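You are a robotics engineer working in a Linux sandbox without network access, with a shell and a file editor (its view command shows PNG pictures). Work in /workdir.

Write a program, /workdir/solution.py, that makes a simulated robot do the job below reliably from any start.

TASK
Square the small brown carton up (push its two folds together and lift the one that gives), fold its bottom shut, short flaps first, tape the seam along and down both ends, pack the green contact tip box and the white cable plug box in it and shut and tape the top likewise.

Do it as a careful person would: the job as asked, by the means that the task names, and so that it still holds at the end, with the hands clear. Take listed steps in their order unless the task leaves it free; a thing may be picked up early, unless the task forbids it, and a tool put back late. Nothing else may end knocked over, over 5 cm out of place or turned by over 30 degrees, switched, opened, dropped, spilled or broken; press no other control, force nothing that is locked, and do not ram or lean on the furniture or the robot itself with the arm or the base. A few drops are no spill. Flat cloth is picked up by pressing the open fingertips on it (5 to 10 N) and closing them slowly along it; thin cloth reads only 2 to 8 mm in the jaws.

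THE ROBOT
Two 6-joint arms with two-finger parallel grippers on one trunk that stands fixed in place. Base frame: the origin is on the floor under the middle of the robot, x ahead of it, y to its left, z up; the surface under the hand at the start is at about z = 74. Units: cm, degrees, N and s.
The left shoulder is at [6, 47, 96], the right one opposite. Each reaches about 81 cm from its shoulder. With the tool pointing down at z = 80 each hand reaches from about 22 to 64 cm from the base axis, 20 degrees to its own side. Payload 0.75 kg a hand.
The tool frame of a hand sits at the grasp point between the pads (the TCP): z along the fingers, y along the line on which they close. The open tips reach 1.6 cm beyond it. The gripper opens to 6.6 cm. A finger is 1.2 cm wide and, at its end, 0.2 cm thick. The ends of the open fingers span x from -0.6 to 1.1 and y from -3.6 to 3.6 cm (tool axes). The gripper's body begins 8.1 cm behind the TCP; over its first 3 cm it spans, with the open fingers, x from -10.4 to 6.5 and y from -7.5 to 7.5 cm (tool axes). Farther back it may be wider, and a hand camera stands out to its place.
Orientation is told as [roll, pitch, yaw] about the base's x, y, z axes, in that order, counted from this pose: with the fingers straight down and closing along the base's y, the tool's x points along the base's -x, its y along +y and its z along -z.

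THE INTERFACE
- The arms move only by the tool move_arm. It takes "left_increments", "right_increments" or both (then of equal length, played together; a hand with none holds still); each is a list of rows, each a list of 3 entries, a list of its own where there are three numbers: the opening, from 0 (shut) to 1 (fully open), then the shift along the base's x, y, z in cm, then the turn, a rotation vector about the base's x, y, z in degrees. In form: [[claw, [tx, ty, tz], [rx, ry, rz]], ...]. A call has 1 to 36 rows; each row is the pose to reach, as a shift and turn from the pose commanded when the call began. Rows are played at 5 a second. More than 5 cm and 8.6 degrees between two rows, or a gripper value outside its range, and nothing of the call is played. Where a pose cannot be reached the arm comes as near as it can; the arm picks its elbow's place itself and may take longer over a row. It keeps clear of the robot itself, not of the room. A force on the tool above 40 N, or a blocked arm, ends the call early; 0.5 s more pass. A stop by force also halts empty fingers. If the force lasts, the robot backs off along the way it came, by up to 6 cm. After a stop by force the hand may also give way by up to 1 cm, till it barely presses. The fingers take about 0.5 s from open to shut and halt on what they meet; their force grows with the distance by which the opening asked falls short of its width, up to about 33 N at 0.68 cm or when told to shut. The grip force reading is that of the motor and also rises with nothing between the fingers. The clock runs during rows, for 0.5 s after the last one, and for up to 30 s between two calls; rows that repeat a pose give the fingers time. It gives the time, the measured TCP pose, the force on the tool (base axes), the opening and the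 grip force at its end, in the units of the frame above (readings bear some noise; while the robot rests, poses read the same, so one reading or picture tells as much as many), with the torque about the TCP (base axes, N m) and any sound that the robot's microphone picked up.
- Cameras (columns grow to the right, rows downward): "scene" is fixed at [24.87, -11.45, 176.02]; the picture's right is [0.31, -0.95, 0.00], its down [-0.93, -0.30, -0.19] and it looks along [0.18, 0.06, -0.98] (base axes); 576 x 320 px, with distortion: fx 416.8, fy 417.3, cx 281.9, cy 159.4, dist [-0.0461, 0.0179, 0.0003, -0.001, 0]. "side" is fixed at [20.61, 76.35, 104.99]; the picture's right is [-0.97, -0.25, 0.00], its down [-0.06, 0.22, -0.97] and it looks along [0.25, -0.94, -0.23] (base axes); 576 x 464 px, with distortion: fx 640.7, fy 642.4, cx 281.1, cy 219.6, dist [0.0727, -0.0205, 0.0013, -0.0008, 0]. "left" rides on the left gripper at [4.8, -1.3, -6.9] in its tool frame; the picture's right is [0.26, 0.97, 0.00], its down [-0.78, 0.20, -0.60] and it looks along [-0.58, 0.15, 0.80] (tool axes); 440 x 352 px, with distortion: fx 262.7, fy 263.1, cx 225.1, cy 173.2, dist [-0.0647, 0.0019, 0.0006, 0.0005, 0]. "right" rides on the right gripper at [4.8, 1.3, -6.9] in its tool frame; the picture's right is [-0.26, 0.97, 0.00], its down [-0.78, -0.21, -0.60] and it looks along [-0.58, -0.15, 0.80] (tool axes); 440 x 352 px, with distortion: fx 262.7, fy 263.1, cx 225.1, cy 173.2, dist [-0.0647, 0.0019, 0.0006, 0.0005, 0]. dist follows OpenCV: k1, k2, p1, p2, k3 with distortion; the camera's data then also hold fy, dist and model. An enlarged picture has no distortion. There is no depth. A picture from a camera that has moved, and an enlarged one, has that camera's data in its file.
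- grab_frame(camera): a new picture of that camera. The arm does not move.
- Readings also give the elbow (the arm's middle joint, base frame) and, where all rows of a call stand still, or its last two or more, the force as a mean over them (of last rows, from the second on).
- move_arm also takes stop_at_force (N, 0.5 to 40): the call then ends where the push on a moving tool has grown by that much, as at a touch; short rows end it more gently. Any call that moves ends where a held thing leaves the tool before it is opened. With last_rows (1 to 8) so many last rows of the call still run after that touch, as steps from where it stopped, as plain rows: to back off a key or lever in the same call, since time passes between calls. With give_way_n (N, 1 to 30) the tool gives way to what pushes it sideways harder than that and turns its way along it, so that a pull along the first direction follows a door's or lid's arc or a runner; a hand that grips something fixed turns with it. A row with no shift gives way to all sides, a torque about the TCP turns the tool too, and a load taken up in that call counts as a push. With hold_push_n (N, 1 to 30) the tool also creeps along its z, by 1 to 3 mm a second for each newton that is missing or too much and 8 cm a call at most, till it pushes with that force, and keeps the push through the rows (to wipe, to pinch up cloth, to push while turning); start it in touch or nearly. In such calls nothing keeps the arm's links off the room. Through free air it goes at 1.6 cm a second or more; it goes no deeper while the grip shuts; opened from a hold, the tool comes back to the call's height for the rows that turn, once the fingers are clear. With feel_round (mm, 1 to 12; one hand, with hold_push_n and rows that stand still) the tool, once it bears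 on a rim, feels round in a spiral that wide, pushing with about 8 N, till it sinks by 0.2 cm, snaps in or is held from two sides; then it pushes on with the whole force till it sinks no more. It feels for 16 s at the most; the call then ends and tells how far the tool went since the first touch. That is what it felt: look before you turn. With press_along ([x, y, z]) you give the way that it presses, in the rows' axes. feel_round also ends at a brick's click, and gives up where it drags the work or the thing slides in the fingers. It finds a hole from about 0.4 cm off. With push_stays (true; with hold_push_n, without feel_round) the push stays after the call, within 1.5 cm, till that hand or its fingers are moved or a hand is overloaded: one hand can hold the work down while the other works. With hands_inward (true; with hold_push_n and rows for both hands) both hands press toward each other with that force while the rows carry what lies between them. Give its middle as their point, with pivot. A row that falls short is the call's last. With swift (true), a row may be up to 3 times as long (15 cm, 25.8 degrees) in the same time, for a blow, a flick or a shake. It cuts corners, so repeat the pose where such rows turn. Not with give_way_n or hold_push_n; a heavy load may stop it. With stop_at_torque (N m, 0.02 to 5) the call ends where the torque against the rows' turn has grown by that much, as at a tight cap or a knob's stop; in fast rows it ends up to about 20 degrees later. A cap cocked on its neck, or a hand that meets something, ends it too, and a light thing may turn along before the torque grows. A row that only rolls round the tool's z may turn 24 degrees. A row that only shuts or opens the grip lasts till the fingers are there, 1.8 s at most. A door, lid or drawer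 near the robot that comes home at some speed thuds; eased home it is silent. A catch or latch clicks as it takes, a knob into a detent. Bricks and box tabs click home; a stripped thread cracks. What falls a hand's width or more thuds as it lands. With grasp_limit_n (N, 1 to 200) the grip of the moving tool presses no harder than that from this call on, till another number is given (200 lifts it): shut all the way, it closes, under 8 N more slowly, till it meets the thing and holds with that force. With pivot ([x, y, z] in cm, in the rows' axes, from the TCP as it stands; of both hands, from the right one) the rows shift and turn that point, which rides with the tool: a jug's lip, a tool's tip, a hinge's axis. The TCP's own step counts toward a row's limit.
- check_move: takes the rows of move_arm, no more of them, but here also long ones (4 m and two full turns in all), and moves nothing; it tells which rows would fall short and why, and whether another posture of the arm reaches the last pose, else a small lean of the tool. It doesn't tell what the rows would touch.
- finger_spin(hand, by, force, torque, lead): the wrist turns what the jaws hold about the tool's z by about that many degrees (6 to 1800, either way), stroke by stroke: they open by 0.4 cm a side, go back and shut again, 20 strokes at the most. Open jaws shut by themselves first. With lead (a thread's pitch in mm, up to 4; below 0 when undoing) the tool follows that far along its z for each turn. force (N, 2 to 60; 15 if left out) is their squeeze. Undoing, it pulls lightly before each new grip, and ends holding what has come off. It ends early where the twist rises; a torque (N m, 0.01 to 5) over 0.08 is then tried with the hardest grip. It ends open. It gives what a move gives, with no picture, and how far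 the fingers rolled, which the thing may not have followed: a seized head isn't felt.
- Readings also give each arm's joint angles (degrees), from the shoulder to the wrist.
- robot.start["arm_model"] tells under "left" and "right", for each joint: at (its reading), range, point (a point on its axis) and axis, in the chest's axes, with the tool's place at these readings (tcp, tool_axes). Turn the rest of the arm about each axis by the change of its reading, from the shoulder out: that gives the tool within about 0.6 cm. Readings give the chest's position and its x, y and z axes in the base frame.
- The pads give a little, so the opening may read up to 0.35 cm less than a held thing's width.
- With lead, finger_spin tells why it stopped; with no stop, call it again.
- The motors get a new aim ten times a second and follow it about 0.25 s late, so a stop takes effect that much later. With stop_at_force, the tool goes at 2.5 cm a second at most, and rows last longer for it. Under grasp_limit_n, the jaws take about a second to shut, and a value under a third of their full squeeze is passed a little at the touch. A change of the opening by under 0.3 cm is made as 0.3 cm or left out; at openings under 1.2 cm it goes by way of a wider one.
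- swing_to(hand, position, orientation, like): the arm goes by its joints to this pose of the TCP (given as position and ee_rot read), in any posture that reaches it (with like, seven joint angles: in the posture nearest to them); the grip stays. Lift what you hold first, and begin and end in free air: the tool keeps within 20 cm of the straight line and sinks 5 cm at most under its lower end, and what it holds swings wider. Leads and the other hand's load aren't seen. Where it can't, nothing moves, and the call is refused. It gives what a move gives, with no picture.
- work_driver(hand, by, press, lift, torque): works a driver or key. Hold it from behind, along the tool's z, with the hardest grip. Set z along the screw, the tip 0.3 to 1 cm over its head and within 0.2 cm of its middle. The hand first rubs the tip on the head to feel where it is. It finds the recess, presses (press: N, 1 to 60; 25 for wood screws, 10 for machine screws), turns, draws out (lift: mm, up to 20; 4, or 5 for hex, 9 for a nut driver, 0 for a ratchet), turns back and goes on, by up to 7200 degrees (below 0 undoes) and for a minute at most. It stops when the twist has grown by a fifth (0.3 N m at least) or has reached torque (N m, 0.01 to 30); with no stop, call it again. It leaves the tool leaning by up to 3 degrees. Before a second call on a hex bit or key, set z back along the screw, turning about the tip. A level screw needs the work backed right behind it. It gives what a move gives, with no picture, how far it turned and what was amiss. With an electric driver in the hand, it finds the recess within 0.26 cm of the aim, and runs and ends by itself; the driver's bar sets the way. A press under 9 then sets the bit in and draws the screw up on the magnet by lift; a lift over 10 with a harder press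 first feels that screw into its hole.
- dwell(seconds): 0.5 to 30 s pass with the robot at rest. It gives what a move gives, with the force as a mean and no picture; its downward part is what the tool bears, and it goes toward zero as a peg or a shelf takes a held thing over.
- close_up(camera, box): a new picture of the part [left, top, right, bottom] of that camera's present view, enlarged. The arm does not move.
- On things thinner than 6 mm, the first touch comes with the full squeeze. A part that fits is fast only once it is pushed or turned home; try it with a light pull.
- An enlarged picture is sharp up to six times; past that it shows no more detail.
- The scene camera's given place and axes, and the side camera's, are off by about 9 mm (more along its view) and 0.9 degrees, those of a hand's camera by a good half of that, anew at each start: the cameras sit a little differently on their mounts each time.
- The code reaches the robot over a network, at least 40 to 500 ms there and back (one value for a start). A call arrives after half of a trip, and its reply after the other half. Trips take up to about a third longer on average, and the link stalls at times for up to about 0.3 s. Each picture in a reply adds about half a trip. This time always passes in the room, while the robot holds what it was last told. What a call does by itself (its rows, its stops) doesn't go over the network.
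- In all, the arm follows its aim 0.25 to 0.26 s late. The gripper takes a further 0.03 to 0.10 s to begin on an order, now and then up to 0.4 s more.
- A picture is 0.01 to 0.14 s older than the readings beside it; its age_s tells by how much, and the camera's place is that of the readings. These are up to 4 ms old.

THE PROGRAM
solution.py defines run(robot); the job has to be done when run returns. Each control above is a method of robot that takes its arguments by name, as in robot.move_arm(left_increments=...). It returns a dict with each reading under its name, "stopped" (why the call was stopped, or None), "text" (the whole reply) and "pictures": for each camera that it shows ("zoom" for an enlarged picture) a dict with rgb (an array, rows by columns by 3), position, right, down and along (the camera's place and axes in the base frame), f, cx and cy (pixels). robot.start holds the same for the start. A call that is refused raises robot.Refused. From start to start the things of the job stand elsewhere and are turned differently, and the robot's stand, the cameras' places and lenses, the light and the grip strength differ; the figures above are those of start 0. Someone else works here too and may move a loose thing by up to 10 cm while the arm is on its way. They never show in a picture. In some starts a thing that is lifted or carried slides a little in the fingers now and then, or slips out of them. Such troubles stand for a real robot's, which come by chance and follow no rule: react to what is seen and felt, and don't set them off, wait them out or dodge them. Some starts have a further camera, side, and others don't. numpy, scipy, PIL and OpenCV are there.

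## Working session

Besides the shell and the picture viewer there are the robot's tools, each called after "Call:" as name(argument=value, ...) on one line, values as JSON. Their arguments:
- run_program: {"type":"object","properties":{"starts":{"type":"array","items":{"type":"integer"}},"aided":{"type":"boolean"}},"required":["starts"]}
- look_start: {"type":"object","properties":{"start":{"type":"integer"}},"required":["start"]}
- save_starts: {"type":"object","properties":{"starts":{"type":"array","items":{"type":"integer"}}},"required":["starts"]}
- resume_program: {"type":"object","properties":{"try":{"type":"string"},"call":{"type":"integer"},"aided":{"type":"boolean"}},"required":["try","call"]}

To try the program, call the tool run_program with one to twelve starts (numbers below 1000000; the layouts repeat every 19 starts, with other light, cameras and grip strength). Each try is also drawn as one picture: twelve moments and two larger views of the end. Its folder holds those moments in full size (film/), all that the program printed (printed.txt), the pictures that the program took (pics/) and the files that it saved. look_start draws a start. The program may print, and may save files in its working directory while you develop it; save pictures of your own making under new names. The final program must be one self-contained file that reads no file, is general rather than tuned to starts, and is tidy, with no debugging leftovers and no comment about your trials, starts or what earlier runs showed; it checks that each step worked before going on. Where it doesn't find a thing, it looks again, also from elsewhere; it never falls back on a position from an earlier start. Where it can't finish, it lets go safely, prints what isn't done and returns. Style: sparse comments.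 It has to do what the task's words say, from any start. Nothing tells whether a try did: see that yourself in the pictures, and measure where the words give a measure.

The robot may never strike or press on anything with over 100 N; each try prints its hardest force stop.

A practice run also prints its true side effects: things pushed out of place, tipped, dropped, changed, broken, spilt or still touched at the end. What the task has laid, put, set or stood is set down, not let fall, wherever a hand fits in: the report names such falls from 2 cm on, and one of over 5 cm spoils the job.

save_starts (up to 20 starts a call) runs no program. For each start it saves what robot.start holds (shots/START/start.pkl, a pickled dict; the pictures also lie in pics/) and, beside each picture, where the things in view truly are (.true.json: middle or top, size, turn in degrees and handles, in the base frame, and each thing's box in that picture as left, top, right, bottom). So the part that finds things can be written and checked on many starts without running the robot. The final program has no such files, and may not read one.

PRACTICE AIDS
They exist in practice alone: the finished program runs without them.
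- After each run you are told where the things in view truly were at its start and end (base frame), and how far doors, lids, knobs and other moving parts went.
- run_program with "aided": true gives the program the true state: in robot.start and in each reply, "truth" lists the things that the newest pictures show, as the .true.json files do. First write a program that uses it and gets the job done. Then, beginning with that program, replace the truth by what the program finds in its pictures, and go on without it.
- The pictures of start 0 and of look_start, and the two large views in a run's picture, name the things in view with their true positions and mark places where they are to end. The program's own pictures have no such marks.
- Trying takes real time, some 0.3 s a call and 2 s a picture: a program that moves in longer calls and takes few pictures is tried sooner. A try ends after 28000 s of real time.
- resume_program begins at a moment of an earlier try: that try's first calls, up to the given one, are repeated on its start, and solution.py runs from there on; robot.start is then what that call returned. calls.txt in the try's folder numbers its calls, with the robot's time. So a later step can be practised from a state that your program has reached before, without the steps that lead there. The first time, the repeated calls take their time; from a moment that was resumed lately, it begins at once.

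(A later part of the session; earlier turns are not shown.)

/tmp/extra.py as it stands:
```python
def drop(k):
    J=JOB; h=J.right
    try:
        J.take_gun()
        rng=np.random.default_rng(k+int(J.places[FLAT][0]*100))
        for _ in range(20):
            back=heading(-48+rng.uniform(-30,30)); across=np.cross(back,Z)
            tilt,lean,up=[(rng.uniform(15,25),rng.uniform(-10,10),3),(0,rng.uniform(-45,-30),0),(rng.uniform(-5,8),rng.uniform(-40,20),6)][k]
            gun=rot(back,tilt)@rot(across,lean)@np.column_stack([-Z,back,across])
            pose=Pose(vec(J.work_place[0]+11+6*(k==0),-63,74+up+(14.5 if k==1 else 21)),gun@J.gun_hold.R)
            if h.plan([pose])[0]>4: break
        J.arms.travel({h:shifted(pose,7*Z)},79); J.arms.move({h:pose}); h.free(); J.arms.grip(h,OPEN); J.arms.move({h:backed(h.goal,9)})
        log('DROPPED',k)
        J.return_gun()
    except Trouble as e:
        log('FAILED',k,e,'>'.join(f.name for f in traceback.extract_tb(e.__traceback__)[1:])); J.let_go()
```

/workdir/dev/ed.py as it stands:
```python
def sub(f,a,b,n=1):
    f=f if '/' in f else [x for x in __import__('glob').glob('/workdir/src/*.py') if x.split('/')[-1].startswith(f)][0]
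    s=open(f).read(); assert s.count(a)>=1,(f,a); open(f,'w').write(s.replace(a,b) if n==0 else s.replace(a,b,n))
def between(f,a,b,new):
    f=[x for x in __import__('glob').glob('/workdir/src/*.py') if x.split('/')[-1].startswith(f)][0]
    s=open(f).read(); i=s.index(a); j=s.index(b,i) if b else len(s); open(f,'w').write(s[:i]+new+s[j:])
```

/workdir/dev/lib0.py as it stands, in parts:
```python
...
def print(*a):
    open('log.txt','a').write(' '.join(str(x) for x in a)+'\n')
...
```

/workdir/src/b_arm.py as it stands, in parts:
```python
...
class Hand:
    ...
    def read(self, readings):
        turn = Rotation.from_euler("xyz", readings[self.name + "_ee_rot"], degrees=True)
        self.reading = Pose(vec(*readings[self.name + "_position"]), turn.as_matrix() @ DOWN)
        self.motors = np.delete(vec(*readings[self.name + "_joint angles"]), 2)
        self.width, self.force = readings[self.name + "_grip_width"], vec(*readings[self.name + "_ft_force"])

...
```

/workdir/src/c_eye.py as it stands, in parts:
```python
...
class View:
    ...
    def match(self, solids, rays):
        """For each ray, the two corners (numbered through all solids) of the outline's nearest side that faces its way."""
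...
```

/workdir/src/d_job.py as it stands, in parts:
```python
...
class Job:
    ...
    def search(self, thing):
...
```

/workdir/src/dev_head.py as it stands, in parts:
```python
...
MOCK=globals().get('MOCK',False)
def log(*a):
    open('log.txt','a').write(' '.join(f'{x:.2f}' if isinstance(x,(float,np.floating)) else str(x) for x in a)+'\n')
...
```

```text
truly, at the start (base frame, cm): small brown carton middle [36.2, -7.4, 74.2], turned -84.0 degrees; green contact tip box middle [37.4, 21.5, 75.7], turned 102.0 degrees; small brown carton inside top [31.7, -7.8, 82.8], turned -84.0 degrees; white cable plug box middle [49.2, 14.2, 76.2], turned -141.0 degrees; small brown carton back wall middle [37.9, -24.3, 75.2], turned to 178.0 degrees (shut 90.0, open 0.0); small brown carton back top flap middle [47.2, -23.4, 75.2], turned to 0.0 degrees (shut 90.0, open 0.0); small brown carton right wall middle [38.2, -27.8, 74.5], turned to 2.0 degrees (shut 90.0, open 0.0); small brown carton left wall middle [35.8, -3.9, 74.9], turned to 2.0 degrees (shut 90.0, open 0.0); small brown carton back bottom flap middle [28.5, -25.2, 75.2], turned to 0.0 degrees (shut 90.0, open 0.0); small brown carton front top flap middle [45.5, -6.5, 74.2], turned to 0.0 degrees (shut 90.0, open 0.0); small brown carton right top flap middle [47.2, -26.9, 74.5], turned to -0.0 degrees (shut 90.0, open 0.0); small brown carton left top flap middle [44.8, -3.0, 74.9], turned to 0.0 degrees (shut 90.0, open 0.0); small brown carton front bottom flap middle [26.8, -8.3, 74.2], turned to 0.0 degrees (shut 90.0, open 0.0); small brown carton right bottom flap middle [29.3, -28.7, 74.5], turned to -0.0 degrees (shut 90.0, open 0.0); small brown carton left bottom flap middle [26.9,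 -4.8, 74.9], turned to 0.0 degrees (shut 90.0, open 0.0); carton leaflet middle [71.0, -21.0, 87.3], turned -90.0 degrees
truly, at the end (base frame, cm): small brown carton middle [36.2, -7.4, 74.2], turned -84.0 degrees; green contact tip box middle [37.4, 21.5, 75.7], turned 102.0 degrees; small brown carton inside top [31.7, -7.8, 82.8], turned -84.0 degrees; white cable plug box middle [49.2, 14.2, 76.2], turned -141.0 degrees; folded orange t-shirt middle [46.0, 46.6, 76.9], turned -89.0 degrees; folded orange t-shirt middle [46.6, 45.8, 74.9], turned -91.0 degrees; small brown carton right bottom flap middle [29.3, -28.7, 74.5], turned to -0.0 degrees (shut 90.0, open 0.0)
truly, parts that move: small brown carton back wall turns from 90 (shut) to 0 (open) degrees: 178 at the start, 178 to 178 on the way, 178 at the end; small brown carton back top flap turns from 90 (shut) to 0 (open) degrees: 0 at the start, 0 to 0 on the way, 0 at the end; small brown carton right wall turns from 90 (shut) to 0 (open) degrees: 2 at the start, 2 to 2 on the way, 2 at the end; small brown carton left wall turns from 90 (shut) to 0 (open) degrees: 2 at the start, 2 to 2 on the way, 2 at the end; small brown carton back bottom flap turns from 90 (shut) to 0 (open) degrees: 0 at the start, 0 to 0 on the way, 0 at the end; small brown carton front top flap turns from 90 (shut) to 0 (open) degrees: 0 at the start, 0 to 0 on the way, 0 at the end; small brown carton right top flap turns from 90 (shut) to 0 (open) degrees: -0 at the start, -0 to -0 on the way, -0 at the end; small brown carton left top flap turns from 90 (shut) to 0 (open) degrees: 0 at the start, 0 to 0 on the way, 0 at the end
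Trying again: the tape gun does not stay in place.

start 13: the program ran to its end; ended at 422 s after 200 calls; force stops 0; side effects: none; picture: runs/098_start13/film.png
truly, at the start (base frame, cm): small brown carton middle [49.5, -30.1, 74.2], turned -82.0 degrees; green contact tip box middle [37.1, -3.1, 75.7], turned -113.0 degrees; small brown carton inside top [45.1, -30.7, 82.8], turned -82.0 degrees; white cable plug box middle [55.0, 2.5, 76.2], turned -81.0 degrees; small brown carton back bottom flap middle [42.6, -48.2, 75.2], turned to 0.0 degrees (shut 90.0, open 0.0); small brown carton right bottom flap middle [43.5, -51.6, 74.5], turned to -0.0 degrees (shut 90.0, open 0.0); small brown carton front bottom flap middle [40.2, -31.4, 74.2], turned to 0.0 degrees (shut 90.0, open 0.0); small brown carton back wall middle [51.9, -46.9, 75.2], turned to 178.0 degrees (shut 90.0, open 0.0); small brown carton left bottom flap middle [40.1, -27.9, 74.9], turned to 0.0 degrees (shut 90.0, open 0.0); small brown carton left wall middle [49.0, -26.6, 74.9], turned to 2.0 degrees (shut 90.0, open 0.0); folded orange t-shirt middle [51.0, 31.6, 76.9], turned -89.0 degrees; small brown carton back top flap middle [61.2, -45.6, 75.2], turned to 0.0 degrees (shut 90.0, open 0.0); folded orange t-shirt middle [51.6, 30.8, 74.9], turned -91.0 degrees; small brown carton front top flap middle [58.8, -28.7, 74.2], turned to 0.0 degrees (shut 90.0, open 0.0); small brown carton left top flap middle [57.9, -25.3, 74.9], turned to 0.0 degrees (shut 90.0, open 0.0); red tape gun middle [48.5, -68.5, 76.9], turned -7.0 degrees
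truly, at the end (base frame, cm): small brown carton middle [52.5, -17.0, 74.6], turned -90.0 degrees; green contact tip box middle [37.1, -3.1, 75.7], turned -113.0 degrees; small brown carton inside top [48.0, -17.3, 83.3], turned -90.0 degrees; white cable plug box middle [55.0, 2.5, 76.2], turned -81.0 degrees; red tape gun middle [50.3, -39.1, 77.9], turned -139.0 degrees; small brown carton right bottom flap middle [43.5, -37.5, 74.2], turned to 0.0 degrees (shut 90.0, open 0.0)
truly, parts that move: small brown carton back bottom flap turns from 90 (shut) to 0 (open) degrees: 0 at the start, 0 to 0.5 on the way, 0.4 at the end; small brown carton right bottom flap turns from 90 (shut) to 0 (open) degrees: -0 at the start, -0.1 to 0.1 on the way, 0 at the end; small brown carton front bottom flap turns from 90 (shut) to 0 (open) degrees: 0 at the start, 0 to 0.2 on the way, 0.1 at the end; small brown carton back wall turns from 90 (shut) to 0 (open) degrees: 178 at the start, 178 to 178 on the way, 178 at the end; small brown carton left bottom flap turns from 90 (shut) to 0 (open) degrees: 0 at the start, 0 to 0.2 on the way, 0.2 at the end; small brown carton left wall turns from 90 (shut) to 0 (open) degrees: 2 at the start, 2 to 2 on the way, 2 at the end; small brown carton back top flap turns from 90 (shut) to 0 (open) degrees: 0 at the start, -0.7 to 0.3 on the way, -0.7 at the end; small brown carton front top flap turns from 90 (shut) to 0 (open) degrees: 0 at the start, -0.1 to 0 on the way, -0.1 at the end

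start 14: the program ran to its end; ended at 570 s after 245 calls; force stops 0; side effects: none; picture: runs/098_start14/film.png
truly, at the start (base frame, cm): small brown carton middle [49.6, -18.6, 74.2], turned -81.0 degrees; green contact tip box middle [44.0, 16.5, 75.7], turned -127.0 degrees; small brown carton inside top [45.2, -19.3, 82.8], turned -81.0 degrees; white cable plug box middle [58.8, 11.3, 76.2], turned 82.0 degrees; small brown carton back bottom flap middle [43.0, -36.8, 75.2], turned to 0.0 degrees (shut 90.0, open 0.0); small brown carton right bottom flap middle [44.0, -40.2, 74.5], turned to -0.0 degrees (shut 90.0, open 0.0); small brown carton back wall middle [52.3, -35.3, 75.2], turned to 178.0 degrees (shut 90.0, open 0.0); small brown carton front bottom flap middle [40.3, -20.1, 74.2], turned to 0.0 degrees (shut 90.0, open 0.0); small brown carton left bottom flap middle [40.1, -16.5, 74.9], turned to 0.0 degrees (shut 90.0, open 0.0); small brown carton left wall middle [49.0, -15.1, 74.9], turned to 2.0 degrees (shut 90.0, open 0.0); small brown carton back top flap middle [61.5, -33.8, 75.2], turned to 0.0 degrees (shut 90.0, open 0.0); small brown carton front top flap middle [58.8, -17.1, 74.2], turned to 0.0 degrees (shut 90.0, open 0.0); small brown carton left top flap middle [57.9, -13.7, 74.9], turned to 0.0 degrees (shut 90.0, open 0.0); folded orange t-shirt middle [56.0, 41.6, 76.9], turned -89.0 degrees; folded orange t-shirt middle [56.6, 40.8, 74.9], turned -91.0 degrees; red tape gun middle [51.3, -61.6, 76.9], turned 18.0 degrees
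truly, at the end (base frame, cm): small brown carton middle [49.6, -18.6, 74.2], turned -81.0 degrees; green contact tip box middle [44.0, 16.5, 75.7], turned -127.0 degrees; small brown carton inside top [45.2, -19.3, 82.8], turned -81.0 degrees; white cable plug box middle [58.8, 11.3, 76.2], turned 82.0 degrees; small brown carton right bottom flap middle [44.0, -40.2, 74.5], turned to -0.0 degrees (shut 90.0, open 0.0); small brown carton back bottom flap middle [43.0, -36.8, 75.2], turned to 0.0 degrees (shut 90.0, open 0.0)
truly, parts that move: small brown carton back bottom flap turns from 90 (shut) to 0 (open) degrees: 0 at the start, 0 to 0 on the way, 0 at the end; small brown carton right bottom flap turns from 90 (shut) to 0 (open) degrees: -0 at the start, -0 to -0 on the way, -0 at the end; small brown carton back wall turns from 90 (shut) to 0 (open) degrees: 178 at the start, 178 to 178 on the way, 178 at the end; small brown carton front bottom flap turns from 90 (shut) to 0 (open) degrees: 0 at the start, 0 to 0 on the way, 0 at the end; small brown carton left bottom flap turns from 90 (shut) to 0 (open) degrees: 0 at the start, 0 to 0 on the way, 0 at the end; small brown carton left wall turns from 90 (shut) to 0 (open) degrees: 2 at the start, 2 to 2 on the way, 2 at the end; small brown carton back top flap turns from 90 (shut) to 0 (open) degrees: 0 at the start, 0 to 0 on the way, 0 at the end; small brown carton front top flap turns from 90 (shut) to 0 (open) degrees: 0 at the start, 0 to 0 on the way, 0 at the end

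start 15: the program ran to its end; ended at 375 s after 202 calls; force stops 0; side effects: none; picture: runs/098_start15/film.png
truly, at the start (base frame, cm): green contact tip box middle [41.9, 11.4, 75.7], turned -32.0 degrees; small brown carton inside top [41.5, -26.0, 82.8], turned -90.0 degrees; white cable plug box middle [56.7, 5.6, 76.2], turned -138.0 degrees; small brown carton back wall middle [46.0, -43.0, 75.2], turned to 178.0 degrees (shut 90.0, open 0.0); small brown carton left wall middle [46.0, -22.5, 74.9], turned to 2.0 degrees (shut 90.0, open 0.0); small brown carton back bottom flap middle [36.6, -43.0, 75.2], turned to 0.0 degrees (shut 90.0, open 0.0); small brown carton back top flap middle [55.4, -43.0, 75.2], turned to 0.0 degrees (shut 90.0, open 0.0); small brown carton front bottom flap middle [36.6, -26.0, 74.2], turned to 0.0 degrees (shut 90.0, open 0.0); small brown carton right wall middle [46.0, -46.5, 74.5], turned to 2.0 degrees (shut 90.0, open 0.0); small brown carton front top flap middle [55.4, -26.0, 74.2], turned to 0.0 degrees (shut 90.0, open 0.0); small brown carton left bottom flap middle [37.0, -22.5, 74.9], turned to 0.0 degrees (shut 90.0, open 0.0); small brown carton left top flap middle [55.0, -22.5, 74.9], turned to 0.0 degrees (shut 90.0, open 0.0); small brown carton right bottom flap middle [37.0, -46.5, 74.5], turned to -0.0 degrees (shut 90.0, open 0.0); small brown carton right top flap middle [55.0, -46.5, 74.5], turned to -0.0 degrees (shut 90.0, open 0.0); folded orange t-shirt middle [51.0, 36.6, 76.9], turned -89.0 degrees; carton leaflet middle [76.0, -31.0, 87.3], turned -90.0 degrees
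truly, at the end (base frame, cm): small brown carton middle [44.4, -24.5, 74.2], turned -83.0 degrees; green contact tip box middle [41.9, 11.4, 75.7], turned -32.0 degrees; small brown carton inside top [40.0, -25.1, 82.9], turned -83.0 degrees; white cable plug box middle [56.7, 5.6, 76.2], turned -138.0 degrees; small brown carton right bottom flap middle [37.9, -46.0, 74.5], turned to 0.1 degrees (shut 90.0, open 0.0); small brown carton back bottom flap middle [37.1, -42.5, 75.2], turned to 0.1 degrees (shut 90.0, open 0.0); small brown carton right wall middle [46.9, -44.9, 74.5], turned to 2.0 degrees (shut 90.0, open 0.0); small brown carton back wall middle [46.5, -41.4, 75.2], turned to 178.0 degrees (shut 90.0, open 0.0)
truly, parts that move: small brown carton back wall turns from 90 (shut) to 0 (open) degrees: 178 at the start, 178 to 178 on the way, 178 at the end; small brown carton left wall turns from 90 (shut) to 0 (open) degrees: 2 at the start, 2 to 2 on the way, 2 at the end; small brown carton back bottom flap turns from 90 (shut) to 0 (open) degrees: 0 at the start, 0 to 0.1 on the way, 0.1 at the end; small brown carton back top flap turns from 90 (shut) to 0 (open) degrees: 0 at the start, 0 to 0.5 on the way, 0.5 at the end; small brown carton front bottom flap turns from 90 (shut) to 0 (open) degrees: 0 at the start, 0 to 0 on the way, 0 at the end; small brown carton right wall turns from 90 (shut) to 0 (open) degrees: 2 at the start, 2 to 2 on the way, 2 at the end; small brown carton front top flap turns from 90 (shut) to 0 (open) degrees: 0 at the start, 0 to 0 on the way, -0 at the end; small brown carton left bottom flap turns from 90 (shut) to 0 (open) degrees: 0 at the start, 0 to 0 on the way, 0 at the end
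Trying again: the right hand cannot reach its work.
Trying again: the right hand cannot reach its work.
Trying again: the right hand cannot reach its work.
Trying again: the right hand cannot reach its work.
Trying again: the right hand cannot reach its work.
Trying again: the right hand cannot reach its work.
Trying again: the right hand cannot reach its work.
Trying again: the right hand cannot reach its work.
Trying again: the right hand cannot reach its work.
Trying again: the right hand cannot reach its work.
Trying again: the right hand cannot reach its work.
Trying again: the right hand cannot reach its work.
Trying again: the right hand cannot reach its work.
Trying again: the right hand cannot reach its work.

start 16: the program ran to its end; ended at 438 s after 202 calls; force stops 0; side effects: none; picture: runs/098_start16/film.png
truly, at the start (base frame, cm): green contact tip box middle [30.8, 4.5, 75.7], turned -165.0 degrees; small brown carton inside top [29.3, -23.0, 82.8], turned -85.0 degrees; white cable plug box middle [47.7, 4.1, 76.2], turned -125.0 degrees; folded orange t-shirt middle [46.0, 36.6, 76.9], turned -89.0 degrees; folded orange t-shirt middle [46.6, 35.8, 74.9], turned -91.0 degrees; small brown carton back bottom flap middle [25.8, -40.3, 75.2], turned to 0.0 degrees (shut 90.0, open 0.0); small brown carton back wall middle [35.2, -39.5, 75.2], turned to 178.0 degrees (shut 90.0, open 0.0); small brown carton right bottom flap middle [26.5, -43.8, 74.5], turned to -0.0 degrees (shut 90.0, open 0.0); small brown carton right wall middle [35.4, -43.1, 74.5], turned to 2.0 degrees (shut 90.0, open 0.0); small brown carton front bottom flap middle [24.4, -23.4, 74.2], turned to 0.0 degrees (shut 90.0, open 0.0); small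 brown carton left bottom flap middle [24.5, -19.8, 74.9], turned to 0.0 degrees (shut 90.0, open 0.0); small brown carton back top flap middle [44.5, -38.8, 75.2], turned to 0.0 degrees (shut 90.0, open 0.0); small brown carton left wall middle [33.5, -19.1, 74.9], turned to 2.0 degrees (shut 90.0, open 0.0); small brown carton right top flap middle [44.4, -42.3, 74.5], turned to -0.0 degrees (shut 90.0, open 0.0); small brown carton front top flap middle [43.1, -21.8, 74.2], turned to 0.0 degrees (shut 90.0, open 0.0); small brown carton left top flap middle [42.4, -18.4, 74.9], turned to 0.0 degrees (shut 90.0, open 0.0)
truly, at the end (base frame, cm): small brown carton middle [33.8, -22.6, 74.2], turned -85.0 degrees; green contact tip box middle [30.8, 4.5, 75.7], turned -165.0 degrees; small brown carton inside top [29.3, -23.0, 82.8], turned -85.0 degrees; white cable plug box middle [47.7, 4.1, 76.2], turned -125.0 degrees; small brown carton right bottom flap middle [26.5, -43.8, 74.5], turned to -0.0 degrees (shut 90.0, open 0.0); small brown carton back bottom flap middle [25.8, -40.3, 75.2], turned to 0.0 degrees (shut 90.0, open 0.0); small brown carton right wall middle [35.4, -43.1, 74.5], turned to 2.0 degrees (shut 90.0, open 0.0); small brown carton back wall middle [35.2, -39.5, 75.2], turned to 178.0 degrees (shut 90.0, open 0.0); small brown carton right top flap middle [44.4, -42.3, 74.5], turned to -0.0 degrees (shut 90.0, open 0.0); small brown carton back top flap middle [44.5, -38.8, 75.2], turned to 0.0 degrees (shut 90.0, open 0.0); folded orange t-shirt middle [46.0, 36.6, 76.9], turned -89.0 degrees
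truly, parts that move: small brown carton back bottom flap turns from 90 (shut) to 0 (open) degrees: 0 at the start, 0 to 0 on the way, 0 at the end; small brown carton back wall turns from 90 (shut) to 0 (open) degrees: 178 at the start, 178 to 178 on the way, 178 at the end; small brown carton right bottom flap turns from 90 (shut) to 0 (open) degrees: -0 at the start, -0 to -0 on the way, -0 at the end; small brown carton right wall turns from 90 (shut) to 0 (open) degrees: 2 at the start, 2 to 2 on the way, 2 at the end; small brown carton front bottom flap turns from 90 (shut) to 0 (open) degrees: 0 at the start, 0 to 0 on the way, 0 at the end; small brown carton left bottom flap turns from 90 (shut) to 0 (open) degrees: 0 at the start, 0 to 0 on the way, 0 at the end; small brown carton back top flap turns from 90 (shut) to 0 (open) degrees: 0 at the start, 0 to 0 on the way, 0 at the end; small brown carton left wall turns from 90 (shut) to 0 (open) degrees: 2 at the start, 2 to 2 on the way, 2 at the end
Trying again: the right hand cannot reach its work.
Trying again: the right hand cannot reach its work.
Trying again: the right hand cannot reach its work.
Trying again: the right hand cannot reach its work.
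Trying again: the right hand cannot reach its work.
Trying again: the right hand cannot reach its work.
Trying again: the right hand cannot reach its work.
Trying again: the right hand cannot reach its work.
Trying again: the right hand cannot reach its work.
Trying again: the right hand cannot reach its work.
Trying again: the right hand cannot reach its work.
Trying again: the right hand cannot reach its work.
Trying again: the right hand cannot reach its work.
Trying again: the right hand cannot reach its work.

start 17: the program ran to its end; ended at 643 s after 277 calls; force stops 0; side effects: none; picture: runs/098_start17/film.png
truly, at the start (base frame, cm): small brown carton middle [50.1, -22.5, 74.2], turned -84.0 degrees; green contact tip box middle [42.6, 16.6, 75.7], turned -147.0 degrees; small brown carton inside top [45.7, -23.0, 82.8], turned -84.0 degrees; white cable plug box middle [57.3, 8.2, 76.2], turned 55.0 degrees; small brown carton left bottom flap middle [40.8, -20.0, 74.9], turned to 0.0 degrees (shut 90.0, open 0.0); small brown carton front bottom flap middle [40.8, -23.5, 74.2], turned to 0.0 degrees (shut 90.0, open 0.0); small brown carton left wall middle [49.8, -19.0, 74.9], turned to 2.0 degrees (shut 90.0, open 0.0); small brown carton back bottom flap middle [42.6, -40.4, 75.2], turned to 0.0 degrees (shut 90.0, open 0.0); small brown carton back wall middle [51.9, -39.4, 75.2], turned to 178.0 degrees (shut 90.0, open 0.0); small brown carton left top flap middle [58.7, -18.1, 74.9], turned to 0.0 degrees (shut 90.0, open 0.0); small brown carton right bottom flap middle [43.3, -43.8, 74.5], turned to -0.0 degrees (shut 90.0, open 0.0); small brown carton front top flap middle [59.5, -21.5, 74.2], turned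 to 0.0 degrees (shut 90.0, open 0.0); small brown carton right wall middle [52.3, -42.9, 74.5], turned to 2.0 degrees (shut 90.0, open 0.0); small brown carton back top flap middle [61.2, -38.4, 75.2], turned to 0.0 degrees (shut 90.0, open 0.0); red tape gun middle [52.0, -57.3, 76.9], turned -10.0 degrees
truly, at the end (base frame, cm): small brown carton middle [48.1, -17.8, 74.2], turned -76.0 degrees; green contact tip box middle [42.6, 16.6, 75.7], turned -147.0 degrees; small brown carton inside top [43.8, -18.9, 82.8], turned -76.0 degrees; white cable plug box middle [57.3, 8.2, 76.2], turned 55.0 degrees; small brown carton right bottom flap middle [44.4, -39.9, 74.5], turned to -0.0 degrees (shut 90.0, open 0.0); small brown carton back bottom flap middle [43.1, -36.6, 75.2], turned to 0.1 degrees (shut 90.0, open 0.0)
truly, parts that move: small brown carton left bottom flap turns from 90 (shut) to 0 (open) degrees: 0 at the start, 0 to 0 on the way, 0 at the end; small brown carton front bottom flap turns from 90 (shut) to 0 (open) degrees: 0 at the start, 0 to 0.1 on the way, 0.1 at the end; small brown carton left wall turns from 90 (shut) to 0 (open) degrees: 2 at the start, 2 to 2 on the way, 2 at the end; small brown carton back bottom flap turns from 90 (shut) to 0 (open) degrees: 0 at the start, 0 to 0.1 on the way, 0.1 at the end; small brown carton back wall turns from 90 (shut) to 0 (open) degrees: 178 at the start, 178 to 178 on the way, 178 at the end; small brown carton left top flap turns from 90 (shut) to 0 (open) degrees: 0 at the start, 0 to 0 on the way, 0 at the end; small brown carton right bottom flap turns from 90 (shut) to 0 (open) degrees: -0 at the start, -0 to -0 on the way, -0 at the end; small brown carton front top flap turns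 from 90 (shut) to 0 (open) degrees: 0 at the start, 0 to 0 on the way, 0 at the end
Trying again: the tape gun does not stay in place.
Trying again: the tape gun does not stay in place.
Trying again: the right hand cannot reach its work.
Trying again: the right hand cannot reach its work.
Trying again: the right hand cannot reach its work.
```

```bash
cd /workdir; cp /tmp/extra.py dev/extra_drop.py; python3 - <<'E'
exec(open('dev/ed.py').read())
sub('dev_',"def log(*a):","def print(*a): pass\ndef log(*a):")
E
cat > dev/d.py <<'E'
#!/usr/bin/env python3
import sys,re,glob
for d in sorted(glob.glob(f'/workdir/runs/{sys.argv[1]}_*'),key=lambda d:int(d.split('start')[1])):
    out=d.split('start')[1]+':'; last=None
    for l in open(d+'/log.txt'):
        t=None
        if 'DROPPED' in l: t='\n   D'+l.split()[1]
        elif 'gun lies' in l:
            m=re.match(r"\s*gun lies (\d) (None|\[.*?\]) (.*)",l); p=m[2] if m[2]=='None' else ','.join(str(round(float(x))) for x in m[2][1:-1].split())
            tt=re.search(r"'tilt': (\d+)",l); t=f"{m[1]}({p}{' t'+tt[1] if tt else ''})"
        elif 'RETRY' in l: t='R:'+('reach' if 'cannot reach' in l else 'stay' if 'not stay' in l else l[8:40])+'@'+l.strip().split(' ')[-1].split('>')[1 if '>' in l else 0][:6]
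        elif 'FAILED' in l: t='FAIL '+l[7:45]
        elif ' laid ' in l: t='laid'
        elif 'stopped' in l: t='STOP'+l.split(':')[1][:25]
        if t and (t!=last) and out[-150:].count(t)<1: out+=' '+t
        last=t or last
    print(out[:int(sys.argv[2]) if len(sys.argv)>2 else 700])
E
chmod +x dev/d.py; dev/d.py 098
```

```text
Traceback (most recent call last):
  File "/workdir/dev/d.py", line 9, in <module>
    m=re.match(r"\s*gun lies (\d) (None|\[.*?\]) (.*)",l); p=m[2] if m[2]=='None' else ','.join(str(round(float(x))) for x in m[2][1:-1].split())
                                                                     ~^^^
TypeError: 'NoneType' object is not subscriptable
```

```bash
cd /workdir && sed -i "s/elif 'gun lies' in l:/elif l.startswith('  gun lies'):/" dev/d.py; dev/d.py 098
```

```text
0: 0(49,-53,6 t0) 0(49,-54,6 t0) 
   D0 2(52,-55,38 t90) 2(55,-60,23 t90) 2(56,-66,8 t90) 2(55,-71,-8 t90) 2(53,-77,-24 t90) 2(48,-82,-43 t90) R:stay@topple FAIL 0 the tape gun lies where it cannot be 2(54,-77,-18 t90) 2(51,-81,-34 t90) R:reach@topple FAIL 1 the tape gun lies where it cannot be FAIL 2 the tape gun lies where it cannot be
1: 0(60,-54,-18) 0(60,-54,-17) 
   D0 2(60,-63,-20 t90) R:stay@topple R:reach@topple FAIL 0 the tape gun lies where it cannot be FAIL 1 the tape gun lies where it cannot be FAIL 2 the tape gun lies where it cannot be
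3: 0(59,-60,-15) 
   D0 2(58,-64,-8 t90) 2(56,-69,-23 t90) 2(60,-63,-2 t90) 2(59,-68,-17 t90) R:reach@topple 2(59,-68,-16 t90) FAIL 0 the tape gun lies where it cannot be FAIL 1 the tape gun lies where it cannot be FAIL 2 the tape gun lies where it cannot be
7: 0(56,-47,8) 
   D0 2(None t90) 2(49,-65,49 t90) 3(None t90) 2(52,-69,34 t90) 2(54,-75,19 t90) 2(54,-80,4 t90) 2(54,-86,-12 t90) 2(51,-91,-28 t90) R:reach@topple FAIL 0 the tape gun lies where it cannot be FAIL 1 the tape gun lies where it cannot be FAIL 2 the tape gun lies where it cannot be
9: 0(60,-60,-18) 0(60,-61,-18) 
   D0 3(None t1) 2(None) 0(None) FAIL 0 cannot find the tape gun return_gun> 0(65,-64,29) 
   D1 3(50,-59,135 t90) 3(50,-59,136 t90) 3(54,-56,123 t90) 4(None t90) 3(59,-54,115 t90) 3(65,-53,102 t90) 3(70,-52,113 t90) 3(73,-47,164 t90) R:reach@topple FAIL 1 the tape gun lies where it cannot be FAIL 2 the tape gun lies where it cannot be
10: 0(52,-59,-16 t0) 
   D0 2(50,-65,-6 t90) 2(48,-70,-22 t90) 2(44,-75,-39 t90) 2(39,-78,-55 t90) 2(34,-81,-71 t90) 2(40,-79,-53 t90) FAIL 0 the tape gun lies where it cannot be 2(35,-81,-69 t90) 2(41,-79,-51 t90) 2(36,-82,-67 t90) 2(30,-83,-83 t90) 2(37,-82,-66 t90) 2(30,-84,-81 t90) FAIL 1 the tape gun lies where it cannot be 2(37,-83,-63 t90) 2(31,-85,-78 t90) 2(37,-84,-61 t90) 2(32,-86,-75 t90) 2(37,-84,-58 t90) 2(33,-86,-73 t90) FAIL 2 the tape gun lies where it cannot be
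11: 0(48,-54,-1 t0) 
   D0 2(47,-65,7 t90) 2(48,-65,7 t90) 2(48,-71,-11 t90) 2(44,-76,-26 t90) 2(42,-81,-42 t90) 2(37,-83,-57 t90) 2(31,-85,-74 t90) FAIL 0 the tape gun lies where it cannot be 2(24,-84,-92 t90) 2(31,-86,-74 t90) 2(25,-86,-89 t90) 2(31,-87,-73 t90) 2(25,-87,-88 t90) 1(None t90) 2(31,-87,-72 t90) FAIL 1 the tape gun lies where it cannot be 2(26,-88,-85 t90) 2(32,-87,-68 t90) 2(27,-89,-82 t90) 2(32,-88,-66 t90) R:stay@topple 2(27,-89,-79 t90) FAIL 2 the tape gun lies where it cannot be
13: 0(52,-68,-9 t0) 0(52,-68,-9) 
   D0 0(41,-70,-85 t0) 0(52,-69,-10) 
   D1 3(46,-60,165 t90) 3(47,-55,-181 t90) 3(47,-49,-181 t90) 0(None t2) 4(None t2) FAIL 1 cannot find the tape gun return_gun> FAIL 2 cannot find the tape gun take_gun>re
14: 0(54,-60,16 t0) 
   D0 2(51,-65,14 t90) 2(50,-65,14 t90) 2(50,-70,-3 t90) 2(49,-75,-19 t90) 2(45,-80,-35 t90) 2(40,-83,-52 t90) 2(35,-86,-65 t90) FAIL 0 the tape gun lies where it cannot be 2(40,-83,-48 t90) 2(36,-87,-63 t90) 2(42,-85,-46 t90) 2(37,-88,-58 t90) 2(43,-86,-43) 2(38,-88,-58 t90) FAIL 1 the tape gun lies where it cannot be 2(44,-86,-42) 2(39,-90,-56 t90) 2(44,-87,-41 t90) 4(43,-88,117) 2(43,-89,-46 t90) 2(48,-84,-23 t90) FAIL 2 the tape gun lies where it cannot be
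15: 0(52,-65,-2 t0) 0(52,-64,-2 t0) 
   D0 2(51,-68,38 t90) 2(54,-73,22 t90) 2(55,-79,6 t90) 2(54,-85,-11 t90) 2(52,-90,-27 t90) R:reach@topple FAIL 0 the tape gun lies where it cannot be FAIL 1 the tape gun lies where it cannot be FAIL 2 the tape gun lies where it cannot be
16: 0(44,-66,-7 t0) 
   D0 2(52,-65,46 t90) 2(52,-66,46 t90) 2(55,-71,30 t90) 2(57,-77,13 t90) 2(56,-82,-4 t90) 2(55,-88,-21 t90) R:reach@topple FAIL 0 the tape gun lies where it cannot be FAIL 1 the tape gun lies where it cannot be FAIL 2 the tape gun lies where it cannot be
17: 0(55,-58,-12 t0) 
   D0 1(42,-64,68 t176) laid 0(57,-59,-12) 0(56,-58,-13) 
   D1 3(54,-60,126 t90) 3(58,-57,141 t90) 0(None t90) 3(60,-51,169 t90) 3(60,-45,-160 t90) R:stay@topple 3(60,-45,-159 t90) FAIL 1 the tape gun lies where it cannot be 3(62,-51,-156 t90) 3(64,-56,-149 t90) 3(66,-62,-137 t90) 3(70,-66,-123 t90) R:reach@topple 3(None t90) 3(70,-66,-117 t90) FAIL 2 the tape gun lies where it cannot be
```

```bash
cd /workdir && grep -A32 "DROPPED 0" runs/098_start1/log.txt | cut -c1-110 | grep -v "None near" | head -14; grep -A22 "DROPPED 0" runs/098_start9/log.txt | cut -c1-150 | grep  "gun lies\|tape  . \[" ; grep -m1 "gun lies 3 None" runs/098_start9/log.txt | cut -c1-300; cat dev/vloc.py | head -20
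```

```text
DROPPED 0
  see 67 tape  3 [ 59.8 -62.9 -19.6] [ 3.2 -4.1  1.4]
  see 67 tape  3 [ 61.4 -57.5 158.7] [ 4.8  1.3 -0.3]
  gun lies 2 [ 59.85 -62.91 -19.65] {'name': 'red tape gun', 'centre': [56.6, -58.8, 78.9], 'size': [30.7, 12.
  see 72 tape  3 [ 59.8 -62.9 -19.6] [ 3.2 -4.1  1.4]
  see 72 tape  3 [ 61.4 -57.5 158.8] [ 4.8  1.3 -0.2]
  gun lies 2 [ 59.84 -62.9  -19.63] {'name': 'red tape gun', 'centre': [56.6, -58.8, 78.9], 'size': [30.7, 12.
  see 74 tape  1 [ 58.9 -63.4 -21.6] [ 2.3 -4.6 -0.6]
  see 77 tape  2 [ 59.8 -62.9 -19.5] [ 3.2 -4.1  1.5]
  see 79 tape  1 [ 59.  -63.2 -21.2] [ 2.4 -4.4 -0.2]
  see 82 tape  2 [ 59.8 -62.9 -19.4] [ 3.2 -4.1  1.6]
  see 84 tape  1 [ 58.9 -63.3 -21.3] [ 2.3 -4.5 -0.3]
  RETRY the tape gun does not stay in place ready_gun>topple_gun>approach
  see 89 tape  3 [ 59.9 -63.  -19.6] [ 3.3 -4.2  1.4]
  see 71 tape  3 [  55.9  -72.2 -127. ] [-8. -6. 23.]
  gun lies 3 None {'name': 'red tape gun', 'centre': [63.9, -66.2, 76.9], 'size': [30.7, 12.5, 5.8], 'yaw': 30.0, 'tilt': 1, 'foot_top_z': [73.9, 79.9
  gun lies 2 None None
  gun lies 2 None None
  see 80 tape  2 [ 65.4 -64.7  49.6] 
  gun lies 3 None {'name': 'red tape gun', 'centre': [63.9, -66.2, 76.9], 'size': [30.7, 12.5, 5.8], 'yaw': 30.0, 'tilt': 1, 'foot_top_z': [73.9, 79.9], 'handles': [[56.6, -72.3, 77.0]]}
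#!/usr/bin/env python3
"""vloc.py RUN/start n ... : redo a locate and draw it"""
import sys,pickle,glob,os
os.chdir('/workdir')
exec(''.join(open(f).read() for f in sorted(glob.glob('src/[a-z]_*.py'))+['src/dev_head.py']))
def log(*a): print(*a)
def load(run,n):
    name,h,guess,views,truth=pickle.load(open(f"runs/{run.replace('/','_start')}/loc_{n}.pkl",'rb'))
    thing=next(t for t in (UPTURNED,UPRIGHT,GUN,FLAT,GREEN_BOX,WHITE_BOX) if t.name==name and (abs(t.size[2]-h)<.1 or isinstance(t,Box)))
    vs=[]
    for v in views:
        w=View.__new__(View); w.__dict__.update(v); vs.append(w)
    return thing,guess,vs,truth
def draw(view,solids,rays=None,col=(255,0,0),im=None):
    im=view.rgb.copy() if im is None else im
    for c in solids: cv2.polylines(im,[cv2.convexHull(view.project(c).astype(np.int32))],True,col,1)
    if rays is not None:
        for p in view.middle+view.focal*rays[:,:2]: cv2.circle(im,tuple(p.astype(int)),2,(0,255,0),-1)
    return im
if __name__=='__main__':
```

```bash
cd /workdir && wc -l src/*.py
```

```text
   113 src/a_geom.py
   328 src/b_arm.py
   411 src/c_eye.py
   492 src/d_job.py
   161 src/dev_head.py
   270 src/e_flaps.py
   288 src/f_tape.py
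   106 src/g_pack.py
    18 src/h_run.py
  2187 total
```

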